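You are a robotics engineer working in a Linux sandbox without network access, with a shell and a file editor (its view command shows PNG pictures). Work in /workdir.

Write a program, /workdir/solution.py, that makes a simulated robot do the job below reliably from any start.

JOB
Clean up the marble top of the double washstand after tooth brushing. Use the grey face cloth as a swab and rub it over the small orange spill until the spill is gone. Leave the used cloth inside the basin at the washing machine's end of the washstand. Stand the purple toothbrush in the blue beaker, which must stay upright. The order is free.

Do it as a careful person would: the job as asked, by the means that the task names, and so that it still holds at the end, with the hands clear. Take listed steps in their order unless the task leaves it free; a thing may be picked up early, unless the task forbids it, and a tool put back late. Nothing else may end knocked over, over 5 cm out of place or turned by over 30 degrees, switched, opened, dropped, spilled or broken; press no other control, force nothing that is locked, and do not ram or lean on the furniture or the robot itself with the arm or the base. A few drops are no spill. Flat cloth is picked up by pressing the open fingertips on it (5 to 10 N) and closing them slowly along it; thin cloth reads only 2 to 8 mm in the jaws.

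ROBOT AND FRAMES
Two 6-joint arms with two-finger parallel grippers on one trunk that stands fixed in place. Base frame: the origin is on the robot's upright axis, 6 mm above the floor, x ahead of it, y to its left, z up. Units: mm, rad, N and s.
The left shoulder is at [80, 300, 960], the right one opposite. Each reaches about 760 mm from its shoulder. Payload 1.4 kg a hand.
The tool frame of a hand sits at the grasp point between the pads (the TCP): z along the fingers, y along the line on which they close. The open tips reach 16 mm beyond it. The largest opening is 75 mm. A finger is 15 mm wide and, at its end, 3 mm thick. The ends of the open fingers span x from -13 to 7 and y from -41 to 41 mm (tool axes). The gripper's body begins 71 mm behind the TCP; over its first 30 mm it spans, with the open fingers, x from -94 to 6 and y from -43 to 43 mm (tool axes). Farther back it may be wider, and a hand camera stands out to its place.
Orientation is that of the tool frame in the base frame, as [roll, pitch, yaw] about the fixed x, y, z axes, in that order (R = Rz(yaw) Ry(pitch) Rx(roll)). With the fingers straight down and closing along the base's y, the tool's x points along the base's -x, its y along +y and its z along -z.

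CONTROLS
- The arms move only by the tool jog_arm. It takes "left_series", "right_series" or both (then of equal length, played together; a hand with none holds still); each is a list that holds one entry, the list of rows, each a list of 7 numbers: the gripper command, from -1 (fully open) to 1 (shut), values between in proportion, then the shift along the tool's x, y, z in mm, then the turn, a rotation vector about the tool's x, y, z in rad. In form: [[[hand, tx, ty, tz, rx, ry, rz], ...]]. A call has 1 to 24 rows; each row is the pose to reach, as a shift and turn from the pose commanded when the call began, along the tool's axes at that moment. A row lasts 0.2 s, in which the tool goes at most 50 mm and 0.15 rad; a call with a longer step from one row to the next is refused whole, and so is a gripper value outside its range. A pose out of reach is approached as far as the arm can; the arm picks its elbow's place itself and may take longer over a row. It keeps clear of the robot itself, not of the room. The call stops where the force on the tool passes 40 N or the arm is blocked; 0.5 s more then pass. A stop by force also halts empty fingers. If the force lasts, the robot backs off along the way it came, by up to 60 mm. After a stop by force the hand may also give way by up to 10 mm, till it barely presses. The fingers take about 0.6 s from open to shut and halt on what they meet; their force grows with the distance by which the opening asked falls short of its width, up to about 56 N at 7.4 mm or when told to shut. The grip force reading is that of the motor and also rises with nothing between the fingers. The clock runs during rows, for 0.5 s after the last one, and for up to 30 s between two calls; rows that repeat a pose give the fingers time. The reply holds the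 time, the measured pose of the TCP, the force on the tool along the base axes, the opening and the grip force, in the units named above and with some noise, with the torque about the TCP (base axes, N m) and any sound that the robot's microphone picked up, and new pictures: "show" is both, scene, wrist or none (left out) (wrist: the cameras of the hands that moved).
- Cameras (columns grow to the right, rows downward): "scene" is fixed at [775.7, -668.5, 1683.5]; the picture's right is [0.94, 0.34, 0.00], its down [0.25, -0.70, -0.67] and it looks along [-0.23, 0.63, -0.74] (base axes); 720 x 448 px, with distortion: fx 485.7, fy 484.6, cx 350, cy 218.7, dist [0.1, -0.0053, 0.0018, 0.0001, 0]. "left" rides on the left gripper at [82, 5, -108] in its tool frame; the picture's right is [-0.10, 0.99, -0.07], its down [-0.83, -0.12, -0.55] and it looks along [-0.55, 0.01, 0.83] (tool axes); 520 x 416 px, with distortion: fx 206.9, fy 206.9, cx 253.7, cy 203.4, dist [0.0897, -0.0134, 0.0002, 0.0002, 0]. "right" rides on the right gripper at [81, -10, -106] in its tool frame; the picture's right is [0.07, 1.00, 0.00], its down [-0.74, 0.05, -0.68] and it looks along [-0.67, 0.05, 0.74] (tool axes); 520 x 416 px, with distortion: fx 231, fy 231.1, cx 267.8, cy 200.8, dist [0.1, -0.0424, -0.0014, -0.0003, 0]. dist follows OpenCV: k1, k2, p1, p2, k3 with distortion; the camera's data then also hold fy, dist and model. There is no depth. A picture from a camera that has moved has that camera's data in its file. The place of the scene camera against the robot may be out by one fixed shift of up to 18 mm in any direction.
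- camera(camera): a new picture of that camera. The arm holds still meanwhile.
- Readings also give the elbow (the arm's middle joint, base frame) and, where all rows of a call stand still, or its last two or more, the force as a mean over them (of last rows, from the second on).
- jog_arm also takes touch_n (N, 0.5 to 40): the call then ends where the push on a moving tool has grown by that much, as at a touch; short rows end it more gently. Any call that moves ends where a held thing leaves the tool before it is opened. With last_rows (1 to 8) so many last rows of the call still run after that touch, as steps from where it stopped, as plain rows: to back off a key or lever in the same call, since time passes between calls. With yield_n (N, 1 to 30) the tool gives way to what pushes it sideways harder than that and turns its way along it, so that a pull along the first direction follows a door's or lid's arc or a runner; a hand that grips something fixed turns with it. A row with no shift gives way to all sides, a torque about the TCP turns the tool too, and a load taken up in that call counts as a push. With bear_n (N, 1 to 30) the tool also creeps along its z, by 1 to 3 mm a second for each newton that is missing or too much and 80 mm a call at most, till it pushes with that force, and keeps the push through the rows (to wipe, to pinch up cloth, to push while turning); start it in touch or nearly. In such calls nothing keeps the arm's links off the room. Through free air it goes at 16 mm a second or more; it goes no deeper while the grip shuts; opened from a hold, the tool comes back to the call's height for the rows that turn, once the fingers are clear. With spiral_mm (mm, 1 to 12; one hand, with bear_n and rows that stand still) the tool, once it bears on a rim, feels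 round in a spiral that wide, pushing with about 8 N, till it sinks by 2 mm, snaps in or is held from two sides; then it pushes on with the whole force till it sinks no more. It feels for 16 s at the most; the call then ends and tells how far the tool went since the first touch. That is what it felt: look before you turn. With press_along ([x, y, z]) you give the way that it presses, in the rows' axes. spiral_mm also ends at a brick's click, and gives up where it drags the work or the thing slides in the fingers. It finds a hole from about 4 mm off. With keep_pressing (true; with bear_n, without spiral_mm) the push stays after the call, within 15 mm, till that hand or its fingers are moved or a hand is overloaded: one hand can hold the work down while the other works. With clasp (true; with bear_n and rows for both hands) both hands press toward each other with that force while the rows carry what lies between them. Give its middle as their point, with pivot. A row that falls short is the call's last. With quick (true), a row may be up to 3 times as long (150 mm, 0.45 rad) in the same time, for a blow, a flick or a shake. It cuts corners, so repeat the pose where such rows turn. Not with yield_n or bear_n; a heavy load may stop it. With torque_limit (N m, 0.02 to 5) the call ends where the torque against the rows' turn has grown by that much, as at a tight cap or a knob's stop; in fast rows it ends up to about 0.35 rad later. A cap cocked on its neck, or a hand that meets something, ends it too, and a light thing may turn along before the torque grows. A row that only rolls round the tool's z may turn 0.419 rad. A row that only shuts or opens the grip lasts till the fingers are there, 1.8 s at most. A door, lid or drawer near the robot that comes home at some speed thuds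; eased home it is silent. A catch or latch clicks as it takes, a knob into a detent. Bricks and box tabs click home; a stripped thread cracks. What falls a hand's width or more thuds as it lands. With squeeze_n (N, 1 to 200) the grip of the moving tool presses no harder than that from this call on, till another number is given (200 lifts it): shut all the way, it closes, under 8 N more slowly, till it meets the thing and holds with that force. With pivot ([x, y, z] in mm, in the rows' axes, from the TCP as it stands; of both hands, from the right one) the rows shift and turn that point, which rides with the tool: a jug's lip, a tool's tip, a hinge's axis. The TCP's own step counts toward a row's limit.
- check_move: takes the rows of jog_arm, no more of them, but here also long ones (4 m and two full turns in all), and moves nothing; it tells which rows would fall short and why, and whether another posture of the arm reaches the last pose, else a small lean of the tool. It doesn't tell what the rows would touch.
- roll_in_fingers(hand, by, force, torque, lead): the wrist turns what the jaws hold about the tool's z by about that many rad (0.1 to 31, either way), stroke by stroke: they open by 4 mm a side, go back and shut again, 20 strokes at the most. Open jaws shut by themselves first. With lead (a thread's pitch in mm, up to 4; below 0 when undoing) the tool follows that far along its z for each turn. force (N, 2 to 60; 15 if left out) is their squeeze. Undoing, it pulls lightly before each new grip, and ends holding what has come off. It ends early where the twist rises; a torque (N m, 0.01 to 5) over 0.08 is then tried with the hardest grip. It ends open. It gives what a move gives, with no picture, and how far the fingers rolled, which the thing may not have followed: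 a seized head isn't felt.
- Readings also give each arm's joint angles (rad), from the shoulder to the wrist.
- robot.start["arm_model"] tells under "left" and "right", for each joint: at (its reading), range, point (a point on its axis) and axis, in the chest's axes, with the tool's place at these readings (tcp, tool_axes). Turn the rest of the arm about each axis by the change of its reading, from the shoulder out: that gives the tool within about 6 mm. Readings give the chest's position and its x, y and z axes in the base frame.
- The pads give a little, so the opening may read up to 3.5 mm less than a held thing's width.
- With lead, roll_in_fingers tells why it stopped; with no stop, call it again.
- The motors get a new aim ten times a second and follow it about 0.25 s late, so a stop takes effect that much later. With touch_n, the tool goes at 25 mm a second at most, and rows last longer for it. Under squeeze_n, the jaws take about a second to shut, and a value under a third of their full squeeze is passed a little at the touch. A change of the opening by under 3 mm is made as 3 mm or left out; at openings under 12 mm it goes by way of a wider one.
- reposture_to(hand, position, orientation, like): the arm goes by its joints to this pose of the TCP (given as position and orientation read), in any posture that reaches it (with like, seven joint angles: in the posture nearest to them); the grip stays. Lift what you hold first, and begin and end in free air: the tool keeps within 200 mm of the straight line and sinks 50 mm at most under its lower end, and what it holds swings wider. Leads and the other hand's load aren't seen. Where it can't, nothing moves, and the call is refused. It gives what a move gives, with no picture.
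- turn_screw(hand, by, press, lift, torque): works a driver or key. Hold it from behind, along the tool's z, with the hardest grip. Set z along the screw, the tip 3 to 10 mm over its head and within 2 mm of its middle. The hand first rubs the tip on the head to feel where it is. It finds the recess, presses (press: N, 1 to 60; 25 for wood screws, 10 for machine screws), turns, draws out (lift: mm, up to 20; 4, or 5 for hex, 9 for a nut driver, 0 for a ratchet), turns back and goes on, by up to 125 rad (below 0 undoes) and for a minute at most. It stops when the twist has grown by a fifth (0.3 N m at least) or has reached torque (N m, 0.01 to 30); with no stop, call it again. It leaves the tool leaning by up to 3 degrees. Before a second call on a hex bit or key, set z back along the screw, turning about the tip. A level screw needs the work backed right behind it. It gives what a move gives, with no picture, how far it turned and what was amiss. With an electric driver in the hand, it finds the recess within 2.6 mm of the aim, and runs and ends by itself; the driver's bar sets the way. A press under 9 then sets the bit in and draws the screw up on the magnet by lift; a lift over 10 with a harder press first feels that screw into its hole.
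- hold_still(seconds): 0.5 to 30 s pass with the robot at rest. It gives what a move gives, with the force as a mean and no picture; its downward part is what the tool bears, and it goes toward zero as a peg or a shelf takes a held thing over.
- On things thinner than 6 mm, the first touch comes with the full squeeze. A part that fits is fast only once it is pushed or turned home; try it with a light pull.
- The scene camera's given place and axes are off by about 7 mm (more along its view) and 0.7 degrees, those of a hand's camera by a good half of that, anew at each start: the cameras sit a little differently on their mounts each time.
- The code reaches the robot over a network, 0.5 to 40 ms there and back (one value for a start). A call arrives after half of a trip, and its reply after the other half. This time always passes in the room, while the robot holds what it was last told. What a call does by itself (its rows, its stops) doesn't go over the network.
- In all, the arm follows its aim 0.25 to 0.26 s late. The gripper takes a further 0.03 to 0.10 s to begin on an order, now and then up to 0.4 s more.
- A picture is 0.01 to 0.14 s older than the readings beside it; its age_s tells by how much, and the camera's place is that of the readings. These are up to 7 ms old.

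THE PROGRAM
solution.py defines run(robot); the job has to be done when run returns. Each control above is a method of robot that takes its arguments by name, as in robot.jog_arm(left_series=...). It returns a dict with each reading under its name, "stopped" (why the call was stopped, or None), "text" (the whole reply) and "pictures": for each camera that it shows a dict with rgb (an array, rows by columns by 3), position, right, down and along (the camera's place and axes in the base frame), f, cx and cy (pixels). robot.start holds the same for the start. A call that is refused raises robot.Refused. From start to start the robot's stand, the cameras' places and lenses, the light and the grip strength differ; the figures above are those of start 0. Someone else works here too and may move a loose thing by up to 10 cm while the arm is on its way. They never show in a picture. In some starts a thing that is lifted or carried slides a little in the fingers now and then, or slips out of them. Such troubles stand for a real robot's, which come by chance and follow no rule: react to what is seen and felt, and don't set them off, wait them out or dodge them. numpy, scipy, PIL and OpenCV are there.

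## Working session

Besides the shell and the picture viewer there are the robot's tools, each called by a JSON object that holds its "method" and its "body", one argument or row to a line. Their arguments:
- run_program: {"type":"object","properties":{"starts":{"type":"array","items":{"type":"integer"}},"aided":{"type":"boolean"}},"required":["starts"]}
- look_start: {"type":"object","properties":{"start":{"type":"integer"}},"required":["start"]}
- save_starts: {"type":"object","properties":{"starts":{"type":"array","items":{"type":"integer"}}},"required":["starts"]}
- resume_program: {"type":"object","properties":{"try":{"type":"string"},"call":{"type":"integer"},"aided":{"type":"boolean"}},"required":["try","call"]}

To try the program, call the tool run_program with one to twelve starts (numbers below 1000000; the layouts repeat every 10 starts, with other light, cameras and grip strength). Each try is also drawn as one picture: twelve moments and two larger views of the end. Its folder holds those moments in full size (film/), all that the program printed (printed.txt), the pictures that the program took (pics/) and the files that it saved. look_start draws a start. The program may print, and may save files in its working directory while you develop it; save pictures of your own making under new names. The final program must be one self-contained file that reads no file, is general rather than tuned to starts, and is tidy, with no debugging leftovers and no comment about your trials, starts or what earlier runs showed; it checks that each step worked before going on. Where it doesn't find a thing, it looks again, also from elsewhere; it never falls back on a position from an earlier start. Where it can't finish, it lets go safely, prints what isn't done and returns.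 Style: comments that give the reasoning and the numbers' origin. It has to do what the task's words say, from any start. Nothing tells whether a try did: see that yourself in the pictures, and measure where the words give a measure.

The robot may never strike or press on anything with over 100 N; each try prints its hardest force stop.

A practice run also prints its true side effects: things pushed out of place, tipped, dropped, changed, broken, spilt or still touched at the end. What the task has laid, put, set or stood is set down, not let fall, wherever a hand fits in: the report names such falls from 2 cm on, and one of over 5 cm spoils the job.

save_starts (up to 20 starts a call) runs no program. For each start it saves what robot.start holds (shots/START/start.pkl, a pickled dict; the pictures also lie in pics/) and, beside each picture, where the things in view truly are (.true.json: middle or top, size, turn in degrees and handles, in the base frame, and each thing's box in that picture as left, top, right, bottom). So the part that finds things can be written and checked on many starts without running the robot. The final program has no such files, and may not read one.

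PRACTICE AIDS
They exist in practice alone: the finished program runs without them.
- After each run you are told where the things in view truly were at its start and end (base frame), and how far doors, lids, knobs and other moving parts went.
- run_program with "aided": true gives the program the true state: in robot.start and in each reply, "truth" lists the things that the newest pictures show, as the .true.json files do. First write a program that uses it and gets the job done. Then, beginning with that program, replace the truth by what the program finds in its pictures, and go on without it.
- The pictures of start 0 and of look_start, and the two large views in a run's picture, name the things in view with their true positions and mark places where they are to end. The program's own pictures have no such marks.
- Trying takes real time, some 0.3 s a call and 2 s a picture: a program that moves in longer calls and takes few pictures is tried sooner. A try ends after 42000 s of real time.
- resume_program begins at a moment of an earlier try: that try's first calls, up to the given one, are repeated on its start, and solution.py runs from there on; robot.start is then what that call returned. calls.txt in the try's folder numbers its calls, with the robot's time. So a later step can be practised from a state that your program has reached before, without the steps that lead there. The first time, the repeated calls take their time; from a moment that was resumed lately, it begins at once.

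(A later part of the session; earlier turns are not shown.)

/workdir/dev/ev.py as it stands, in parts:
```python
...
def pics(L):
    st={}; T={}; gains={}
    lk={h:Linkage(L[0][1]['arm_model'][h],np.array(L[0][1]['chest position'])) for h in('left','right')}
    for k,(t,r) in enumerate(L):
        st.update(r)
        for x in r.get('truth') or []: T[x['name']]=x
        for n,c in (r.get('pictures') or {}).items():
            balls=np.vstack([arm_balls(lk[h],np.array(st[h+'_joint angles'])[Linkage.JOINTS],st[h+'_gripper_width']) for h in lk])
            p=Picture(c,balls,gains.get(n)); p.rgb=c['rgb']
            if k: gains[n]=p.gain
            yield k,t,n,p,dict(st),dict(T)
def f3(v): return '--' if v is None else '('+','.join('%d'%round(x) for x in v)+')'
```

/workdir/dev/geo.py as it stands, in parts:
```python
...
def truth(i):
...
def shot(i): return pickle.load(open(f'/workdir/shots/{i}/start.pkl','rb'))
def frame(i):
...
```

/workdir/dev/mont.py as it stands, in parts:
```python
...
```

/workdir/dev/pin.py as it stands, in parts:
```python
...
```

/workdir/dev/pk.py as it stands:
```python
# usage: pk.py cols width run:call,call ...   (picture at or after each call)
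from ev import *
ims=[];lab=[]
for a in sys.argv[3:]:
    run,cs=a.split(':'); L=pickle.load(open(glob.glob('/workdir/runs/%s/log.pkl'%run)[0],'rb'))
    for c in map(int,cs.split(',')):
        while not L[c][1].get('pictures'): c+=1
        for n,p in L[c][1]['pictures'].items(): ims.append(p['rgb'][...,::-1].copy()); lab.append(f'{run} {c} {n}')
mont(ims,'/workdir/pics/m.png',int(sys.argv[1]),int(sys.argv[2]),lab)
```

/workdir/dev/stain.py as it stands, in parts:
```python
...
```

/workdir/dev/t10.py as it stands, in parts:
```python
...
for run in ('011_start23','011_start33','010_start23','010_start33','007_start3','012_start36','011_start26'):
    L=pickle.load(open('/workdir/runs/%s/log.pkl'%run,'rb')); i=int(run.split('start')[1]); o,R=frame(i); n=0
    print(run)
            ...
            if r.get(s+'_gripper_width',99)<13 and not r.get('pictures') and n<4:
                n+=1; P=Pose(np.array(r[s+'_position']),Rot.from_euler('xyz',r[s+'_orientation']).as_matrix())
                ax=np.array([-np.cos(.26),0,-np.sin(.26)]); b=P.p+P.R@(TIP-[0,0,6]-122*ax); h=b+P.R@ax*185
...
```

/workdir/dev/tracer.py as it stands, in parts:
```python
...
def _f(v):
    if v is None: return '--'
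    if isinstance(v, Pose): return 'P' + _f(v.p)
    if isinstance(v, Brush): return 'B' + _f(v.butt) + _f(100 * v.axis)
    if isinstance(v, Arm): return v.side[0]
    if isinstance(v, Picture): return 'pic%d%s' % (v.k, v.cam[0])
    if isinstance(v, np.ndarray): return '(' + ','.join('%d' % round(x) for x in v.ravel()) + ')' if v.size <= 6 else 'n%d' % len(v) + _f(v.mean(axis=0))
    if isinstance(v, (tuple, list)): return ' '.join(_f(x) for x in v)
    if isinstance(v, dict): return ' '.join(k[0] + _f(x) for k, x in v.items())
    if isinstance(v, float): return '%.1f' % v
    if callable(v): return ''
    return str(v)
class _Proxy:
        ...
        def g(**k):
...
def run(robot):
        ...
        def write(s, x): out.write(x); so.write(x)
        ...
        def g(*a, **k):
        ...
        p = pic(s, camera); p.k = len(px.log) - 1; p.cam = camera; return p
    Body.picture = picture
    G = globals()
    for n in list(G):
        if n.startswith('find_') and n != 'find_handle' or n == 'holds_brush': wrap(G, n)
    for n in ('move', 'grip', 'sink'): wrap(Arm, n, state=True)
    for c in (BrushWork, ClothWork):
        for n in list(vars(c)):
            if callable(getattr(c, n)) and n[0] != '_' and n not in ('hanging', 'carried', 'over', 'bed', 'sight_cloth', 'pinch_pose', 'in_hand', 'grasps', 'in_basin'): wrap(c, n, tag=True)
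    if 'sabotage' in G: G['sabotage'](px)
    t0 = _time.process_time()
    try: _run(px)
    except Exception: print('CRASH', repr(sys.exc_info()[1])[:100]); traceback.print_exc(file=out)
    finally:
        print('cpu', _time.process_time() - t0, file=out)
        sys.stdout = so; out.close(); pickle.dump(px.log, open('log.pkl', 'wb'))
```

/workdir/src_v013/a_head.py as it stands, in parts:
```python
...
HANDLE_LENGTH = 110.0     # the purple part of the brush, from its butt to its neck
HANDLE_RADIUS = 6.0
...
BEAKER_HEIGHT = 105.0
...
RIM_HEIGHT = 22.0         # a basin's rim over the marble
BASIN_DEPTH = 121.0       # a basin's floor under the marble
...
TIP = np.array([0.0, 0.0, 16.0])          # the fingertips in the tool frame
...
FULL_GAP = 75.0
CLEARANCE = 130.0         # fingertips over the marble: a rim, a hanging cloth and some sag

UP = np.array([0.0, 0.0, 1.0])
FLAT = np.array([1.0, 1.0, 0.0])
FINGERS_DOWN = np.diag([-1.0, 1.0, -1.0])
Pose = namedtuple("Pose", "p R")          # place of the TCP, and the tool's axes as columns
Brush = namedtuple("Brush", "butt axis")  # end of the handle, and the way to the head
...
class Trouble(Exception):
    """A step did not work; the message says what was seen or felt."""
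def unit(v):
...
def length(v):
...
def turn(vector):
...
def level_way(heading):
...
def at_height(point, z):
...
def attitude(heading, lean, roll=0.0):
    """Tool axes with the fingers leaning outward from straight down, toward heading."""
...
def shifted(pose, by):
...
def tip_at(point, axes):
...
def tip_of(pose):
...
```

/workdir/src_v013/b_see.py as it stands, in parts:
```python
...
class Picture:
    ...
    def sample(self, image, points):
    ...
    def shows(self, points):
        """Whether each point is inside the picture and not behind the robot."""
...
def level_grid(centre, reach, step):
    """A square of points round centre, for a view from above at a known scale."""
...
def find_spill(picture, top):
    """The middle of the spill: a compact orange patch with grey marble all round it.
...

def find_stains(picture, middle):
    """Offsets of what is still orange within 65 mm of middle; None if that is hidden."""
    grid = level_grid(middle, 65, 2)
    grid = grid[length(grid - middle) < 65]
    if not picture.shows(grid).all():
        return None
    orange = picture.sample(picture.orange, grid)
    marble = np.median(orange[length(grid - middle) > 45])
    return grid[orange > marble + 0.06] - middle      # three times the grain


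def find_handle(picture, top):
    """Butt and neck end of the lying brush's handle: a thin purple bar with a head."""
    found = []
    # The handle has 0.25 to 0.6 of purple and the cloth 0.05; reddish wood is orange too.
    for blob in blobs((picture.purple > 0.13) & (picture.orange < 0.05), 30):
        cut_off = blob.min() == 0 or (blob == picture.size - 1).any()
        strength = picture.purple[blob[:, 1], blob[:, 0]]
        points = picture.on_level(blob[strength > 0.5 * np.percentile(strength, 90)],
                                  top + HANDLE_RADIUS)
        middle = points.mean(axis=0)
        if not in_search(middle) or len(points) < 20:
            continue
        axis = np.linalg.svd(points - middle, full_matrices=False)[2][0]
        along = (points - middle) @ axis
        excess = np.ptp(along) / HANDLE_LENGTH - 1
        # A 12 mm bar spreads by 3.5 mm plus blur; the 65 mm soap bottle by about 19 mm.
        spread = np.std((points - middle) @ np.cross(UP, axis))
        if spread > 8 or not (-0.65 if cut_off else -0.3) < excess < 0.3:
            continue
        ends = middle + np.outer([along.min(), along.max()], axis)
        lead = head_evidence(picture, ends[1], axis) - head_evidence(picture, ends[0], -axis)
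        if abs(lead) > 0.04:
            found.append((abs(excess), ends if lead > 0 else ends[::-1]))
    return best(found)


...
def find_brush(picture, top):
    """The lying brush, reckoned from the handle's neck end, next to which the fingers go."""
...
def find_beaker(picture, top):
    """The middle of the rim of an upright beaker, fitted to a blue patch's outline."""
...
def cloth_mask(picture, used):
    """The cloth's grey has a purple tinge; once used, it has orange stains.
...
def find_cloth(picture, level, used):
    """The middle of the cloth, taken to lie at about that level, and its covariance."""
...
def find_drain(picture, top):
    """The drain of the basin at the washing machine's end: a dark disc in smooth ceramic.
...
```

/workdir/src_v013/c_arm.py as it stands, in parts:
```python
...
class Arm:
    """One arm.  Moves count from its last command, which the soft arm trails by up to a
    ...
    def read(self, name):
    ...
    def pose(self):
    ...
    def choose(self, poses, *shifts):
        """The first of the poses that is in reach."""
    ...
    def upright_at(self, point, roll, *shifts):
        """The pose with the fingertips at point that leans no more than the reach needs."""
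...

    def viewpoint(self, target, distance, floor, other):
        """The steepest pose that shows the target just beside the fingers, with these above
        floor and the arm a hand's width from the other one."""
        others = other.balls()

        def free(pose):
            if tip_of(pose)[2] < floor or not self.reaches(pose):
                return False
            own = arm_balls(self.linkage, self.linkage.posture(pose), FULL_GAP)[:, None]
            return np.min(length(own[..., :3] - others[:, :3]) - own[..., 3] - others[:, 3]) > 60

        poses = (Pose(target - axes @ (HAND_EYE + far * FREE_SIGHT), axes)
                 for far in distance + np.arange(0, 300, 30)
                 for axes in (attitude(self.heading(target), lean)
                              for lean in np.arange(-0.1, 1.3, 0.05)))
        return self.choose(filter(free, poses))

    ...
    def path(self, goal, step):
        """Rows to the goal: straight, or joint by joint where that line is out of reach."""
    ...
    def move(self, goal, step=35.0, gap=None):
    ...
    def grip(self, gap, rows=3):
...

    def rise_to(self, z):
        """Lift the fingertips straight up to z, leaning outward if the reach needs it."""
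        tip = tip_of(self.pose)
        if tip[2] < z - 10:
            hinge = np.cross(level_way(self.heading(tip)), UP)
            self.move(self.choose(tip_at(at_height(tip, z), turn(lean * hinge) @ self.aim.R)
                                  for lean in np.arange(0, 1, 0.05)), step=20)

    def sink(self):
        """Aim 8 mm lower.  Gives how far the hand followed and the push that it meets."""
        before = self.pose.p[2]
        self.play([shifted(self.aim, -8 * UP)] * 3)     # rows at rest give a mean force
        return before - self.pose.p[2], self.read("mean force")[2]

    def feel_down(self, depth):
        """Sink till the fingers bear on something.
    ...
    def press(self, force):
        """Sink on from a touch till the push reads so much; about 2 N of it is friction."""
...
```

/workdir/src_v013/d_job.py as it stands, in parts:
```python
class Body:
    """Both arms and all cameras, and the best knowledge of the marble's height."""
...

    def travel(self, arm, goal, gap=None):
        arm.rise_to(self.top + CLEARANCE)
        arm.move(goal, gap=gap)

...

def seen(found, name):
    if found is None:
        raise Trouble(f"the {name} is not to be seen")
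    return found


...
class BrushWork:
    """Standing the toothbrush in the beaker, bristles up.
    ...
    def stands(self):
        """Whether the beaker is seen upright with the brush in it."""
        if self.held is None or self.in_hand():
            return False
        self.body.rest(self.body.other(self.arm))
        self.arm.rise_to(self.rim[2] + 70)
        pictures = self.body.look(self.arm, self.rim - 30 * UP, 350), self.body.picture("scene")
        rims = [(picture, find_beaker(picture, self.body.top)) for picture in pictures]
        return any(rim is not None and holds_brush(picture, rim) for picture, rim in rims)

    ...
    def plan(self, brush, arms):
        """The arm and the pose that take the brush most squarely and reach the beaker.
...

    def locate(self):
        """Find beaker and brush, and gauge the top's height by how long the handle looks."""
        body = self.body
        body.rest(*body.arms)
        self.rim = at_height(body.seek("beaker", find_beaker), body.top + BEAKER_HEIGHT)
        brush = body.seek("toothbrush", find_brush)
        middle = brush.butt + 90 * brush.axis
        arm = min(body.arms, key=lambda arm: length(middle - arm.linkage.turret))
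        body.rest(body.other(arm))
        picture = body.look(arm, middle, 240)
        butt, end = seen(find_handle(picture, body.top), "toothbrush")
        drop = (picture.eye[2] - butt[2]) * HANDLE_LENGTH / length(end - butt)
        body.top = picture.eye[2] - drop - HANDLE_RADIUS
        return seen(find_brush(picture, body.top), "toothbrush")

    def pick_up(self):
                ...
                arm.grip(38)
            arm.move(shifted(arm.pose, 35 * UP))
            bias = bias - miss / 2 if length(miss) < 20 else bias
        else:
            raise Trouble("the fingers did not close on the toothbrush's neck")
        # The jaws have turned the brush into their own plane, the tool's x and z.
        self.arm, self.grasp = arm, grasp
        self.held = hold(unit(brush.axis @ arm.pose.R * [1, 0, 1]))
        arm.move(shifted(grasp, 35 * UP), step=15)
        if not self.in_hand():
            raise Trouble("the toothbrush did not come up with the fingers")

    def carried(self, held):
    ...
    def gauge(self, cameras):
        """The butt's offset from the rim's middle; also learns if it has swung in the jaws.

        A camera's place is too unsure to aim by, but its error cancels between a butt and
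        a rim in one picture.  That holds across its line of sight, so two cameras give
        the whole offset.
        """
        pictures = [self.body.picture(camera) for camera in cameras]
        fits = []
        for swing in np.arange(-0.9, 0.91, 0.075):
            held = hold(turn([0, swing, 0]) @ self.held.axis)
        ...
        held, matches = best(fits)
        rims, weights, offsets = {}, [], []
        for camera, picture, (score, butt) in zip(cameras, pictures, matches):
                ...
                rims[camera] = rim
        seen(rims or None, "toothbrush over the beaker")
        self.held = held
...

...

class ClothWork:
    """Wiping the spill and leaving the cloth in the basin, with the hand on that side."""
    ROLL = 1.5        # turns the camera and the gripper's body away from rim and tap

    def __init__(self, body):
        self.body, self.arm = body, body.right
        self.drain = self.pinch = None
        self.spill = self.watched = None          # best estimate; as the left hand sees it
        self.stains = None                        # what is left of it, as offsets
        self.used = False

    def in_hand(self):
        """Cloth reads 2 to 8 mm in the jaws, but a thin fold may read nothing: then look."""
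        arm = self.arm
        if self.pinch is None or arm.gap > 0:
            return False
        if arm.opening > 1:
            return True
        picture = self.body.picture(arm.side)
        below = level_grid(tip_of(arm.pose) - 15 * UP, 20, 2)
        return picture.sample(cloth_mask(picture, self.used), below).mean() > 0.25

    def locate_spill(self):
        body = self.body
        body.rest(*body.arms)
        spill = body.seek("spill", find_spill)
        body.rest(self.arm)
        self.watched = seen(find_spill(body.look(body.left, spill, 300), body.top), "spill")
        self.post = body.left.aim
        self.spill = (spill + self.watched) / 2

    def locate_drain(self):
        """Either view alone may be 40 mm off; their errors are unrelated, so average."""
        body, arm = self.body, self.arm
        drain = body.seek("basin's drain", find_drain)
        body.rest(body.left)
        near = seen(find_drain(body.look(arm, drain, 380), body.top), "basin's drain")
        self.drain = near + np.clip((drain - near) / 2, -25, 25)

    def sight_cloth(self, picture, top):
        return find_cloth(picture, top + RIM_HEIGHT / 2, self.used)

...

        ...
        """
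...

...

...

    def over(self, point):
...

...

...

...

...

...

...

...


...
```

View /workdir/pics/m.png

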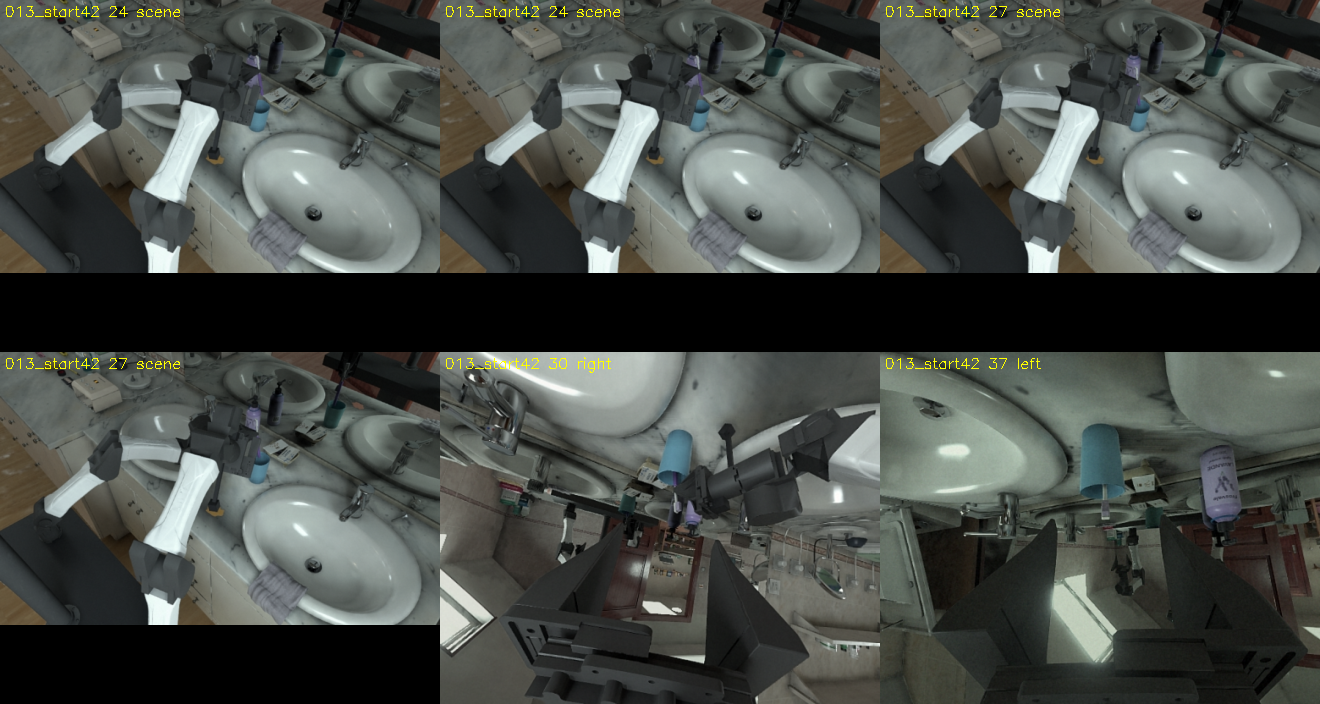

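```bash
cd /workdir/dev; cat > t11.py <<'E'
from ev import *
for d in sorted(glob.glob('/workdir/runs/01[123]_start*')):
    L=pickle.load(open(d+'/log.pkl','rb')); i=int(d.split('start')[1]); o,R=frame(i); got=[]
    for k,(t,r) in enumerate(L):
        for s in('left','right'):
            if 3<r.get(s+'_gripper_width',99)<7 and not r.get('pictures') and t in('pick_up','line_up'):
                got.append((t,s,Pose(np.array(r[s+'_position']),Rot.from_euler('xyz',r[s+'_orientation']).as_matrix())))
    j=[g[0] for g in got].index('line_up'); s=got[j][1]
    arm=Arm(None,s,dict(L[0][1])); arm.aim=got[j-1][2]; g=got[j-2][2]
    ax=unit(-g.R[:,0]*FLAT)@g.R; out=''
    P=[arm.aim]+arm.path(got[j][2],25)
    for p in P[::max(1,len(P)//7)]:
        c=p.p+p.R@(TIP-[0,0,6]-45*ax); out+=f3((c-o)@R)
    print(i,s[0],len(P),out)
E
python3 t11.py
```

```text
21 l 18 (-234,486,36)(-221,481,53)(-207,475,70)(-191,467,88)(-173,458,108)(-155,449,129)(-135,439,153)(-114,430,179)(-92,421,207)
23 r 21 (-215,429,32)(-205,415,57)(-192,399,82)(-175,381,108)(-155,364,136)(-133,347,167)(-109,331,202)
26 r 21 (-212,524,37)(-199,502,59)(-184,478,82)(-165,452,106)(-144,426,132)(-120,399,162)(-94,374,194)
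27 l 19 (-199,517,42)(-192,508,60)(-184,498,78)(-174,487,97)(-163,475,117)(-150,464,139)(-137,452,162)(-122,440,187)(-107,429,213)(-92,419,242)
33 r 21 (-212,478,32)(-205,455,57)(-195,430,81)(-181,404,107)(-164,378,136)(-145,353,167)(-124,329,201)
36 r 21 (-214,527,35)(-198,505,59)(-180,482,82)(-158,456,107)(-133,430,133)(-106,404,163)(-77,378,196)
36 r 21 (-214,527,35)(-198,505,59)(-180,482,82)(-158,456,107)(-133,430,134)(-105,403,163)(-76,378,196)
21 l 18 (-235,486,36)(-222,482,53)(-207,475,70)(-191,467,88)(-174,459,108)(-155,449,130)(-134,440,154)(-113,430,179)(-92,422,208)
40 l 19 (-194,457,45)(-186,460,62)(-177,462,79)(-166,463,98)(-154,462,117)(-141,461,138)(-127,460,160)(-112,458,184)(-96,457,210)(-79,457,238)
42 l 19 (-217,469,48)(-205,470,64)(-191,469,80)(-176,466,98)(-160,463,116)(-143,459,136)(-124,454,157)(-105,450,180)(-85,446,206)(-65,442,233)
44 l 19 (-220,501,36)(-211,499,53)(-200,496,70)(-187,492,88)(-173,486,107)(-158,480,127)(-141,474,149)(-123,467,173)(-105,461,199)(-86,456,227)
45 l 19 (-220,480,35)(-208,477,54)(-196,472,72)(-182,466,91)(-166,459,112)(-150,451,133)(-132,442,157)(-113,434,182)(-93,426,209)(-73,419,238)
47 l 19 (-202,517,43)(-195,507,61)(-186,496,79)(-176,485,98)(-164,472,118)(-151,459,139)(-136,446,162)(-121,434,187)(-106,422,214)(-90,410,242)
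48 l 19 (-229,510,38)(-221,508,55)(-211,505,73)(-199,500,91)(-186,494,111)(-172,488,132)(-157,481,154)(-141,474,179)(-124,468,205)(-106,462,233)
49 l 19 (-214,524,35)(-200,518,52)(-184,510,70)(-167,500,89)(-148,490,108)(-128,479,129)(-107,467,152)(-85,455,177)(-62,444,203)(-39,434,232)
```

```bash
cd /workdir/dev; cat > t12.py <<'E'
from ev import *
import time
exec(open('/workdir/src/d_job.py').read())
class Rb: pass
for i in (0,2,3,6,7):
    r=Rb(); r.start=shot(i); b=Body(r); o,R=frame(i); b.top=o[2]; w=BrushWork(b); T=truth(i)
    w.rim=at_height(T['rinsing beaker']['middle'],o[2]+105)
    for pos in ((-215,490),(-130,400),(-40,400)):
        s='';t0=time.time()
        for a in np.radians(np.arange(-180,180,30)):
            ax=level_way(a); mid=o+R@np.array([*pos,6.])
            try: arm,g=w.plan(Brush(mid-92*ax,ax),b.arms); s+=arm.side[0]
            except Trouble: s+='.'
        print(i,pos,s,'%.1fs'%((time.time()-t0)/12),end=' | ')
    print()
print(b.left.linkage.limits*100)
E
python3 t12.py
```

```text
Traceback (most recent call last):
  File "/workdir/dev/t12.py", line 7, in <module>
    w.rim=at_height(T['rinsing beaker']['middle'],o[2]+105)
                    ~~~~~~~~~~~~~~~~~~~^^^^^^^^^^
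KeyError: 'middle'
```

```bash
cd /workdir/dev; python3 -c "
from ev import *
print(truth(0)['rinsing beaker'])"; sed -i "s/T\['rinsing beaker'\]\['middle'\]/o+R@np.array([110,380,0])/" t12.py; python3 t12.py
```

```text
{'name': 'rinsing beaker', 'centre': [739.0, 83.0, 912.0], 'size': [80.0, 78.0, 105.0], 'yaw': -72.0, 'tilt': 0, 'foot_top_z': [859.0, 965.0], 'box': [489, 361, 544, 423]}
0 (-215, 490) rllllllllllr 0.0s | 0 (-130, 400) rllrrrlllllr 0.0s | 0 (-40, 400) rllr...llllr 0.1s | 
2 (-215, 490) rllllllllllr 0.0s | 2 (-130, 400) rllrrrllllrr 0.0s | 2 (-40, 400) .llr....lllr 0.1s | 
3 (-215, 490) rllrrrrlllrr 0.0s | 3 (-130, 400) llrrrrrrllrr 0.0s | 3 (-40, 400) llrrrr...rrr 0.1s | 
6 (-215, 490) r.rrrrrrrrrr 0.0s | 6 (-130, 400) ..rrrrrrrrrr 0.0s | 6 (-40, 400) ..rrrrrrrrrr 0.0s | 
7 (-215, 490) .lllllllllll 0.0s | 7 (-130, 400) .llll..llll. 0.0s | 7 (-40, 400) .ll......ll. 0.1s | 
[[-258.  302.]
 [-154.  206.]
 [   3.  305.]
 [-154.  154.]
 [   3.  311.]
 [-206.  206.]]
```

```bash
cd /workdir; python3 - <<'E'
import re
def sub(f,a,b):
    s=open(f).read(); assert s.count(a)==1,(f,a,s.count(a)); open(f,'w').write(s.replace(a,b))
def between(f,a,b,new):
    s=open(f).read(); i=s.index(a); j=s.index(b,i) if b else len(s); open(f,'w').write(s[:i]+new+s[j:])
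C='src/c_arm.py'; D='src/d_job.py'; B='src/b_see.py'; A='src/a_head.py'
sub(A,'UP = np.array([0.0, 0.0, 1.0])\n','AHEAD, LEFT, UP = np.eye(3)\n')
between(C,'    def rise_to','    def sink','''    def rise_to(self, z):
        if tip_of(self.pose)[2] < z - 10:
            self.move(self.above(Pose(self.pose.p, self.aim.R), z), step=20)

''')
sub(C,'    def viewpoint(','''    def above(self, pose, z):
        """The pose with its fingertips raised to z, leaning outward if the reach needs it."""
        tip = at_height(tip_of(pose), z)
        hinge = np.cross(level_way(self.heading(tip)), UP)
        return self.choose(tip_at(tip, turn(lean * hinge) @ pose.R)
                           for lean in np.arange(0, 1, 0.05))

    def viewpoint(''')
between(B,'def find_stains','def find_handle','''def find_stains(picture, middle):
    """Offsets from middle of what is still orange; None if the place is hidden.

    The spill's lobes reach 40 mm out, so the ring beyond them gives the marble's colour.
    """
    grid = level_grid(middle, 56, 2)
    grid = grid[length(grid - middle) < 56]
    if not picture.shows(grid).all():
        return None
    orange = picture.sample(picture.orange, grid)
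    marble = np.median(orange[length(grid - middle) > 42])
    return grid[orange > marble + 0.055] - middle     # over three times the grain


''')
between(D,'    def travel(','def seen(','''    def over(self, arm, pose):
        return arm.above(pose, self.top + CLEARANCE)

    def travel(self, arm, goal, gap=None):
        arm.rise_to(self.top + CLEARANCE)
        arm.move(goal, gap=gap)

    def approach(self, arm, touch):
        """Come down on a pose from above and stop 40 mm short, as its height is unsure."""
        self.travel(arm, self.over(arm, touch))
        arm.move(shifted(touch, 40 * UP), step=15)

    def rest(self, *arms):
        for arm in arms:
            if length(arm.aim.p - arm.home.p) > 1:
                self.travel(arm, arm.home)

    def look(self, arm, target, distance):
        """A picture of the target from an empty hand; the other makes room if it is open."""
        other = self.other(arm)
        if other.gap > 0:
            self.rest(other)
        self.travel(arm, arm.viewpoint(target, distance, self.top + CLEARANCE, other), FULL_GAP)
        return self.picture(arm.side)

    def overviews(self):
        """Pictures of the top: from the scene camera, then from all round each hand."""
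        self.rest(*self.arms)
        yield self.picture("scene")
        for arm in (self.right, self.left):
            for heading, reach in product((0.0, 0.6, -0.6), (400.0, 600.0)):
                spot = at_height(arm.linkage.turret + reach * level_way(heading), self.top)
                yield self.look(arm, spot, 380)

    def seek(self, name, find, confirm=lambda found: found):
        """The first thing that find makes out in an overview and that confirm accepts."""
        for picture in self.overviews():
            with suppress(Trouble):
                return confirm(seen(find(picture, self.top), name))
        raise Trouble(f"no camera finds the {name}")


''')
sub(D,'''        self.body.rest(self.body.other(self.arm))
        self.arm.rise_to(self.rim[2] + 70)
''','''        self.arm.rise_to(self.rim[2] + 70)
''')
between(D,'    def locate(self):','        bias = ','''    def inspect(self, brush):
        """See the brush from near by, and gauge the top's height by how long it looks."""
        body = self.body
        middle = brush.butt + 90 * brush.axis
        arm = min(body.arms, key=lambda arm: length(middle - arm.linkage.turret))
        picture = body.look(arm, middle, 240)
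        butt, end = seen(find_handle(picture, body.top), "toothbrush")
        drop = (picture.eye[2] - butt[2]) * HANDLE_LENGTH / length(end - butt)
        if self.grasp is None:                    # after a grasp, the felt height is better
            body.top = picture.eye[2] - drop - HANDLE_RADIUS
        return seen(find_brush(picture, body.top), "toothbrush")

    def pick_up(self):
        body = self.body
        rim = body.seek("beaker", find_beaker)
        brush = body.seek("toothbrush", find_brush, self.inspect)
        self.rim = at_height(rim, body.top + BEAKER_HEIGHT)
        arm, grasp = self.plan(brush, body.arms)
        body.rest(body.other(arm))
''')
sub(D,'''        arm.move(shifted(grasp, 35 * UP), step=15)
''','''        # Lift it away from the top's edge, as far as the reach allows.
        arm.move(arm.choose(shifted(grasp, 35 * UP + far * AHEAD) for far in (20, 10, 0)), step=15)
''')
between(D,'        rims, weights, offsets = {}','        seen(rims or None, "toothbrush over','''        # The estimate so far is good to about 15 mm, a picture to 4 mm across its sight.
        rims, weights = {}, [np.eye(3) * 4 / 15]
        offsets = [weights[0] @ (self.carried(held).butt - self.rim)]
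        for camera, picture, (score, butt) in zip(cameras, pictures, matches):
            rim = find_beaker(picture, self.body.top)
            if rim is not None and score > 0.15 and picture.shows(butt - 10 * UP):
                sight = unit(butt - picture.eye)
                weights.append(np.eye(3) - np.outer(sight, sight))
                offsets.append(weights[-1] @ (butt - rim))
                rims[camera] = rim
''')
between(D,'class ClothWork',None,'''class ClothWork:
    """Wiping the spill and leaving the cloth in the basin, with the hand on that side."""
    ROLL = 1.5        # turns the camera and the gripper's body away from rim and tap
    ASIDE = 55.0      # from the drain: its stopper would shut under the fingers' push

    def __init__(self, body):
        self.body, self.arm = body, body.right
        self.drain = self.pinch = self.spill = None
        self.post = self.watched = None           # the left hand's view of the spill
        self.stains = np.zeros((0, 3))            # what is left of the spill, as offsets
        self.used = False

    def in_hand(self):
        """Cloth reads 2 to 8 mm in the jaws, but a thin fold may read nothing: then look."""
        arm = self.arm
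        if self.pinch is None or arm.gap > 0:
            return False
        if arm.opening > 1:
            return True
        picture = self.body.picture(arm.side)
        below = level_grid(tip_of(arm.pose) - 15 * UP, 20, 2)
        return picture.sample(cloth_mask(picture, self.used), below).mean() > 0.25

    def inspect_spill(self, far):
        """Either view alone may be 40 mm off; their errors are unrelated, so average."""
        body = self.body
        self.watched = seen(find_spill(body.look(body.left, far, 300), body.top), "spill")
        self.post = body.left.aim
        return self.watched + np.clip((far - self.watched) / 2, -25, 25)

    def inspect_drain(self, far):
        near = seen(find_drain(self.body.look(self.arm, far, 380), self.body.top), "drain")
        return near + np.clip((far - near) / 2, -25, 25)

    def inspect_cloth(self, far):
        return seen(self.on_top(self.body.look(self.arm, far.middle, 260), self.body.top), "cloth")

    def on_top(self, picture, top):
        """The cloth on the marble or the rim; what is lilac farther back is the soap."""
        cloth = find_cloth(picture, top + RIM_HEIGHT / 2, self.used)
        return cloth if cloth is not None and cloth.middle[0] < self.drain[0] else None

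    def in_basin(self):
        """The cloth if it is seen on the basin's floor, which spans 160 by 240 mm."""
        cloth = find_cloth(self.body.look(self.arm, self.drain, 380), self.drain[2] + 15, self.used)
        return cloth if cloth is not None and length(cloth.middle - self.drain) < 120 else None

    def floor_pose(self, offset):
        """The pose that touches the basin's floor and can be reached from straight above."""
        return self.arm.upright_at(self.drain + offset, self.ROLL, (BASIN_DEPTH + RIM_HEIGHT) * UP)

    def bed(self):
        """Where the cloth is put down; the floor's middle is a little before the drain."""
        return self.floor_pose(self.ASIDE * LEFT - 30 * AHEAD)

    def pinch_pose(self, cloth):
        """Where to pinch on the top: a little to the robot's side of the cloth's middle.

        Draped over the basin's rim, the cloth has its middle on the rim's slope, where
        the fingers would skid; half its spread nearer, it lies on the flat ledge.  The
        fingers close along that ledge, unless the cloth is too far for that.
        """
        point = cloth.middle - 0.6 * cloth.shape[0] / np.sqrt(cloth.shape[0, 0])
        with suppress(Trouble):
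            return self.arm.choose((tip_at(point, attitude(0, lean))
                                    for lean in np.arange(0, 0.35, 0.03)), 45 * UP)
        return self.arm.upright_at(point, 0, 45 * UP)

    def hover(self):
        """Bring the open fingers over the cloth.  Returns the pose that touches it."""
        body, arm = self.body, self.arm
        cloth = None if self.pinch is None else self.in_basin()     # it may have fallen in
        if cloth is not None:
            ahead, left, _ = cloth.middle - self.drain
            pinch = self.floor_pose([ahead, np.copysign(max(abs(left), self.ASIDE), left), 10])
            body.approach(arm, pinch)
            return pinch
        cloth = body.seek("cloth", self.on_top, self.inspect_cloth)
        for _ in range(3):                        # it may be moved while the hand comes
            body.approach(arm, self.pinch_pose(cloth))
            before, cloth = cloth, seen(self.on_top(body.picture(arm.side), body.top), "cloth")
            if length(cloth.middle - before.middle) < 20:
                break
        return self.pinch_pose(cloth)

    def gather(self):
        """Close the fingers in stages, renewing the push that a flattening fold takes away."""
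        for gap in (50, 25, 0):
            self.arm.press(9)
            with suppress(Trouble):               # a fold that gives way reads as a loss
                self.arm.grip(gap)
        self.arm.grip(0, rows=1)

    def pick_up(self):
        body, arm = self.body, self.arm
        if self.drain is None:                    # now, while the hand's camera is free
            self.drain = body.seek("drain", find_drain, self.inspect_drain)
        self.pinch = self.hover()
        arm.move(shifted(self.pinch, 20 * UP))
        arm.feel_down(80)
        self.gather()
        if arm.opening < 1:                       # once more, while it is still pinned down
            arm.grip(FULL_GAP)
            self.gather()
        # Lift it away from the top's edge.
        arm.move(body.over(arm, shifted(self.pinch, 35 * AHEAD)), step=20)
        if not self.in_hand():
            raise Trouble("the cloth did not come up with the fingers")

    def wipe(self):
        """One pass: press the cloth on and rub in a spiral that ends in the middle."""
        body, arm = self.body, self.arm
        if self.spill is None:
            self.spill = body.seek("spill", find_spill, self.inspect_spill)
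        if not self.in_hand():
            self.pick_up()
        body.rest(body.left)
        # The spill's radius is about 30 mm and its place is unsure by about 15 mm.
        middle, radius = self.spill, 45
        if len(self.stains):
            middle, radius = self.spill + self.stains.mean(axis=0), 35
        way = level_way(arm.heading(middle))
        touch = arm.upright_at(middle, self.ROLL, 40 * UP, radius * way, radius * way - 30 * UP)
        body.approach(arm, touch)
        arm.feel_down(70)
        arm.press(7)
        # Leaning fingers skid outward under the push; aim that much nearer.
        pressed = shifted(arm.aim, (middle - tip_of(arm.pose)) * FLAT)
        # 16 rows make a turn: two turns outward, one round, and inward by 10 mm a turn.
        radii = np.interp(np.arange(120), [0, 32, 48, 119], [0, radius, radius, 0])
        self.used = True
        arm.play([shifted(pressed, r * level_way(row * np.pi / 8)) for row, r in enumerate(radii)])

    def wiped(self):
        """Whether the left hand sees bare marble from where it saw the spill before."""
        body = self.body
        if not self.used:
            return False
        body.travel(self.arm, body.over(self.arm, self.bed()))
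        body.travel(body.left, self.post)
        self.stains = seen(find_stains(body.picture("left"), self.watched), "wiped marble")
        return len(self.stains) < 3               # under 10 mm2 is grain

    def stow(self):
        if not self.in_hand():
            self.pick_up()
        self.set_down(self.bed(), draw=-30 * LEFT)

    def set_down(self, touch, draw):
        """Feel the ground, draw the cloth along just above the stopper's 13 mm, let go."""
        body, arm = self.body, self.arm
        body.rest(body.left)
        body.approach(arm, touch)
        arm.feel_down(80)
        ground = arm.pose.p[2]
        for _ in range(6):
            if arm.pose.p[2] < ground + 13:
                arm.move(shifted(arm.aim, 10 * UP))
        arm.move(shifted(arm.aim, draw), step=10)
        arm.grip(40, rows=4)
        arm.rise_to(body.top + RIM_HEIGHT)

    def stowed(self):
        return self.pinch is not None and not self.in_hand() and self.in_basin() is not None

    def put_back(self):
        if self.in_hand():
            self.set_down(shifted(self.pinch, 20 * AHEAD), draw=np.zeros(3))


def run(robot):
    body = Body(robot)
    brush, cloth = BrushWork(body), ClothWork(body)

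    def attempt(action, *arguments):
        try:
            return action(*arguments)
        except (Trouble, robot.Refused) as trouble:
            print(f"Trouble: {trouble}.")
            return None

    def achieve(work, check, tries):
        for _ in range(tries):
            if attempt(check):
                return True
            attempt(work)
        return attempt(check)

    if not achieve(brush.stand, brush.stands, 5):
        print("Not done: the toothbrush is not seen standing in the beaker.")
        attempt(brush.put_back)
    if not achieve(cloth.wipe, cloth.wiped, 8):
        print("Not done: the spill is not seen to be gone.")
    if not achieve(cloth.stow, cloth.stowed, 3):
        print("Not done: the cloth is not seen in the basin.")
        attempt(cloth.put_back)
    for arm in body.arms:
        attempt(body.rest, arm)
''')
sub('dev/tracer.py',"'grasps', 'in_basin'","'floor_pose', 'on_top'")
sub('dev/tracer.py',"    if isinstance(v, Arm)","    if isinstance(v, Cloth): return 'C' + _f(v.middle)\n    if isinstance(v, Arm)")
E
cat > dev/sabotage.py <<'E'


def sabotage(px):
    # which test: by the scene camera's place, which tells the start
    import zlib
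    mode = MODES.get(int(round(px.start['pictures']['scene']['position'][0] * 10)))
    print('SAB', mode)
    done = []
    def drop(arm):
        done.append(1); arm.grip(40); arm.move(shifted(arm.aim, 25 * UP)) if mode == 'cloth_wipe' else None
        if mode == 'cloth_wipe': arm.rise_to(tip_of(arm.pose)[2] + 90)
        arm.grip(0); raise Trouble('sabotage drop')
    play = Arm.play
    def p(s, poses, gaps=None):
        t = px.tag[-1]
        if not done and gaps is None and s.gap == 0:
            cloth = 'wipe' in px.tag or 'wiped' in px.tag
            if mode == 'cloth_lift' and cloth and t == 'pick_up': play(s, poses[:5]); drop(s)
            if mode == 'cloth_carry' and t == 'wipe': play(s, poses[:len(poses) // 3]); drop(s)
            if mode == 'cloth_carry2' and t == 'wipe': play(s, poses[:2 * len(poses) // 3]); drop(s)
            if mode == 'cloth_wipe' and len(poses) > 100: play(s, poses[:20]); drop(s)
            if mode == 'cloth_basin' and len(poses) > 100: return play(s, poses[:6])
            if mode == 'cloth_basin' and t == 'wiped' and length((poses[-1].p - s.aim.p) * FLAT) > 100: play(s, poses); drop(s)
            if mode == 'brush_mid' and t == 'line_up': play(s, poses[:len(poses) // 2]); drop(s)
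            if mode == 'brush_stage' and t == 'line_up': play(s, poses); drop(s)
        return play(s, poses, gaps)
    Arm.play = p
    G = globals()
    if mode == 'blind':
        for n in ('find_brush', 'find_beaker', 'find_spill', 'find_drain', 'find_cloth'):
            G[n] = (lambda f: lambda pic, *a: None if pic.cam == 'scene' else f(pic, *a))(G[n])
    if mode == 'giveup':
        def fail(*a): raise Trouble('sabotage')
        BrushWork.gauge = fail; ClothWork.stow = fail
E
cat > dev/modes.py <<'E'
# usage: modes.py start:mode ...   writes dev/_modes.py
import sys,pickle
M={int(round(pickle.load(open('/workdir/shots/%s/start.pkl'%a.split(':')[0],'rb'))['pictures']['scene']['position'][0]*10)):a.split(':')[1] for a in sys.argv[1:]}
open('/workdir/dev/_modes.py','w').write('\nMODES=%r\n'%M); print(M)
E
python3 dev/modes.py 10:cloth_lift 11:cloth_carry 12:cloth_wipe 14:cloth_basin 15:brush_mid 18:brush_stage 19:blind 16:giveup 17:cloth_carry2; dev/build.sh tracer sabotage _modes
```

```text
{8267: 'cloth_lift', 6284: 'cloth_carry', 6492: 'cloth_wipe', 6589: 'cloth_basin', 7962: 'brush_mid', 9422: 'brush_stage', 6961: 'blind', 5265: 'giveup', 9372: 'cloth_carry2'}
1206 lines
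```

{"method": "run_program", "body": {
  "starts": [10]
}}

```text
start 10: the program ran to its end; ended at 487 s after 249 calls; force stops 0; side effects: none; picture: runs/014_start10/film.png
truly, at the start (base frame, mm): grey face cloth middle [441.0, -315.0, 862.0], its own corners [[398.0, -251.0, 824.0], [398.0, -382.0, 823.0], [509.0, -373.0, 871.0], [502.0, -244.0, 871.0]], 75% lying open; right basin top [654.0, -308.0, 738.0], turned -87.0 degrees; toothbrush middle [410.0, 174.0, 867.0], turned -89.0 degrees; rinsing beaker middle [739.0, 83.0, 912.0], turned -72.0 degrees; right basin stopper middle [674.0, -307.0, 751.0], slid to 15.0 (shut 0.0, open 15.0); top vanity drawer middle [576.0, 68.0, 745.0], slid to 0.0 (shut 0.0, open 336.0); left basin stopper middle [637.0, 462.0, 751.0], slid to 15.0 (shut 0.0, open 15.0); right basin tap lever middle [806.0, -322.0, 1000.0], turned to -0.0 degrees (shut 0.0, open 28.0)
truly, at the end (base frame, mm): grey face cloth middle [645.0, -251.0, 755.0], its own corners [[634.0, -332.0, 737.0], [661.0, -292.0, 753.0], [649.0, -180.0, 754.0], [641.0, -226.0, 751.0]], 26% lying open; right basin top [654.0, -308.0, 738.0], turned -87.0 degrees; toothbrush middle [717.0, 92.0, 943.0], turned 158.0 degrees; rinsing beaker middle [739.0, 83.0, 912.0], turned -72.0 degrees
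truly, parts that move: right basin stopper slides from 0 (shut) to 15 (open) mm: 15 at the start, 15 to 15 on the way, 15 at the end; top vanity drawer slides from 0 (shut) to 336 (open) mm: 0 at the start, 0 to 0 on the way, 0 at the end; left basin stopper slides from 0 (shut) to 15 (open) mm: 15 at the start, 15 to 15 on the way, 15 at the end; right basin tap lever turns from 0 (shut) to 28 (open) degrees: -0 at the start, -0 to -0 on the way, -0 at the end; second vanity drawer slides from 0 (shut) to 336 (open) mm: 0 at the start, 0 to 0 on the way, 0 at the end; left basin tap lever turns from 0 (shut) to 28 (open) degrees: -0 at the start, -0 to -0 on the way, -0 at the end; lavender soap pump slides from 0 (shut) to 12 (open) mm: -0 at the start, -0 to -0 on the way, -0 at the end; left basin tap head turns from -60 (shut) to 60 (open) degrees: 58 at the start, 58 to 58 on the way, 58 at the end
SAB cloth_lift
Trouble: sabotage drop.
Not done: the spill is not seen to be gone.
```

```bash
cd /workdir/dev; grep -E 'find_(stains|cloth|spill)|gauge ' ../runs/014_start10/out.txt | cut -c1-120; python3 pin.py 014; python3 stain.py 014
```

```text
[26] gauge scene right -> (0,5,39) s(733,69,976) r(741,109,1004) heldB(118,0,41)(-97,0,-25)
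[29] gauge scene right -> (2,8,33) s(733,68,978) r(741,109,1004) heldB(118,0,41)(-97,0,-25)
[32] gauge scene right -> (1,3,33) s(733,69,977) r(741,109,1004) heldB(118,0,41)(-97,0,-25)
[45] find_spill pic45s 860.0 -> (498,35,860)
[47] find_spill pic47l 860.0 -> (511,34,860)
[53] find_cloth pic53s 871.0 False -> C(441,-318,871)
[55] find_cloth pic55r 871.0 False -> C(456,-311,871)
[58] find_cloth pic58r 871.0 False -> C(444,-314,871)
[92] find_stains pic92l (511,34,860) -> n674(1,-1,0)
[96] find_cloth pic96r 754.0 True -> C(538,-324,754)
[98] find_cloth pic98s 871.0 True -> C(445,-321,871)
[100] find_cloth pic100r 871.0 True -> C(466,-311,871)
[103] find_cloth pic103r 871.0 True -> C(458,-312,871)
[134] find_stains pic134l (511,34,860) -> n3(-21,-11,0)
[152] find_stains pic152l (511,34,860) -> n6(-21,-8,0)
[171] find_stains pic171l (511,34,860) -> n6(-25,-10,0)
[190] find_stains pic190l (511,34,860) -> n10(-18,-13,0)
[209] find_stains pic209l (511,34,860) -> n4(-18,-15,0)
[228] find_stains pic228l (511,34,860) -> n7(-26,-15,0)
[248] find_cloth pic248r 754.0 True -> C(678,-216,754)
10  (-229,2)F6 (-229,1)F10 (-229,0)F8w48.7 (-229,0)F13w48.7 (-229,0)F11w24.9 (-229,0)F10w2.2 UP2.2 (-230,0)F6 (-230,0)F8 (-230,0)F13 (-230,-1)F11w47.6 (-230,-1)F10w25.2 (-229,-1)F11w3.9 UP3.6
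10  | max 0.901 blur 0.878 sd 0.012 r 35 | max 0.057 blur 0.035 sd 0.012 r 0 | max 0.066 blur 0.039 sd 0.013 r 0 | max 0.063 blur 0.041 sd 0.013 r 0 | max 0.063 blur 0.041 sd 0.012 r 0 | max 0.058 blur 0.043 sd 0.013 r 0 | max 0.067 blur 0.046 sd 0.012 r 0
```

View /workdir/pics/m.png

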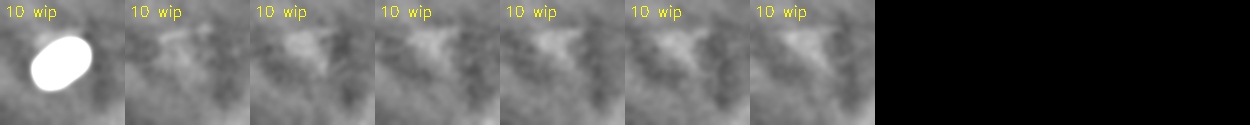

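```bash
cd /workdir/dev; sed -n '/sabotage drop/,+12p' ../runs/014_start10/out.txt | cut -c1-120; python3 pin.py 00[3-7] 009 010 | grep -o '^[0-9]*\|UP[0-9.]*' | tr '\n' ' '; python3 pk.py 3 400 014_start10:72,96,103
```

```text
Trouble: sabotage drop.
[73 t90.3] >> ClothWork.wiped
[73] wiped  -> False
[73 t90.3] >> ClothWork.wipe
[75] move r P(443,-313,1006) -> -- e(1,0,-6) lean 0.14 F(-3,0,-2) w0.0
[76] move r P(499,30,1004) -> -- e(1,-1,0) lean 0.44 F(7,6,2) w0.0
[77] move r P(500,30,915) -> -- e(-1,2,1) lean 0.39 F(-1,-1,1) w0.0
[78] sink r -> 7.9 1.6 e(0,0,1) lean 0.39 F(2,2,0) w0.0
[79] sink r -> 7.1 1.6 e(0,0,2) lean 0.39 F(1,0,1) w0.0
[80] sink r -> 9.2 1.4 e(-1,0,1) lean 0.39 F(2,2,1) w0.0
[81] sink r -> 3.6 1.4 e(0,1,5) lean 0.39 F(0,0,1) w0.0
[82] sink r -> 4.0 5.9 e(0,1,9) lean 0.39 F(2,4,5) w0.0
[83] sink r -> 0.8 8.2 e(0,1,16) lean 0.39 F(4,5,8) w0.0
0 UP0.0 0 UP2.0 0 0 UP2.3 1 UP2.4 2 UP7.6 3 UP7.0 5 UP2.1 6 UP4.0 7 UP2.2 8 UP2.2 9 UP4.2 20 UP2.2 24 UP2.3 21 UP0.0 22 UP2.3 23 UP2.1 25 UP2.0 26 UP2.2 27 UP2.2 28 UP2.2 29 UP2.2 33 UP2.2 36 UP0.0 UP0.0 
```

View /workdir/pics/m.png

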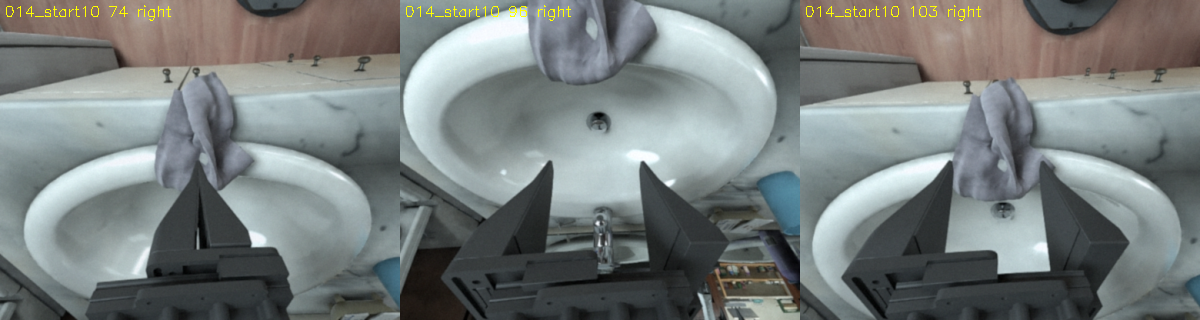

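```bash
cd /workdir/dev; cat > t13.py <<'E'
from ev import *
for run in ('003_start0','005_start0'):
    L=pickle.load(open('/workdir/runs/%s/log.pkl'%run,'rb')); last=None
    for k,(t,r) in enumerate(L):
        c=[x for x in r.get('truth') or [] if 'cloth' in x['name']]
        if r.get('right_gripper_width',99)<10:
            s=(run,r['right_gripper_width'],c[0].get('centre') if c else None)
            if s!=last: print(k,s,r['right_position'])
            last=s
E
python3 t13.py | head -20; cd ..; for f in runs/0{09,10,12,13}_*/out.txt; do awk '/ClothWork.gather/,0' $f | grep -o ' w[0-9]\.[0-9]$' | sort -u | head -1; done | tr '\n' ' '
```

```text
17 ('003_start0', 0.0, [427.0, -332.0, 857.0]) [422.8, -314.2, 873.5]
20 ('003_start0', 0.0, [510.0, -324.0, 934.0]) [483.4, -316.5, 981.4]
69 ('005_start0', 2.3, [423.0, -318.0, 863.0]) [431.0, -315.7, 875.6]
71 ('005_start0', 2.3, [424.0, -318.0, 864.0]) [433.8, -315.7, 878.6]
72 ('005_start0', 2.3, [474.0, -311.0, 940.0]) [473.0, -311.8, 977.1]
75 ('005_start0', 2.3, [473.0, -311.0, 940.0]) [472.6, -311.4, 976.4]
77 ('005_start0', 2.0, [494.0, -63.0, 952.0]) [489.7, -51.7, 992.6]
82 ('005_start0', 2.0, [494.0, -63.0, 951.0]) [489.7, -51.8, 992.1]
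 w2.9  w2.0  w1.9  w2.2  w2.2  w2.2  w2.2  w2.4  w4.2 
```

```bash
cd /workdir; cat > dev/ed.py <<'E'
def sub(f,a,b):
    s=open(f).read(); assert s.count(a)==1,(f,a,s.count(a)); open(f,'w').write(s.replace(a,b))
def between(f,a,b,new):
    s=open(f).read(); i=s.index(a); j=s.index(b,i) if b else len(s); open(f,'w').write(s[:i]+new+s[j:])
C='/workdir/src/c_arm.py'; D='/workdir/src/d_job.py'; B='/workdir/src/b_see.py'; A='/workdir/src/a_head.py'
E
cd dev; python3 - <<'E'
from ed import *
sub(B,"marble + 0.055] - middle     # over three times the grain","marble + 0.075] - middle     # veins and grain reach 0.07")
sub(D,'''        body.approach(arm, touch)
        arm.feel_down(70)
''','''        body.approach(arm, touch)
        if not self.in_hand():
            raise Trouble("the cloth was lost on the way to the spill")
        arm.feel_down(70)
''')
E
./build.sh tracer sabotage _modes
```

```text
1208 lines
```

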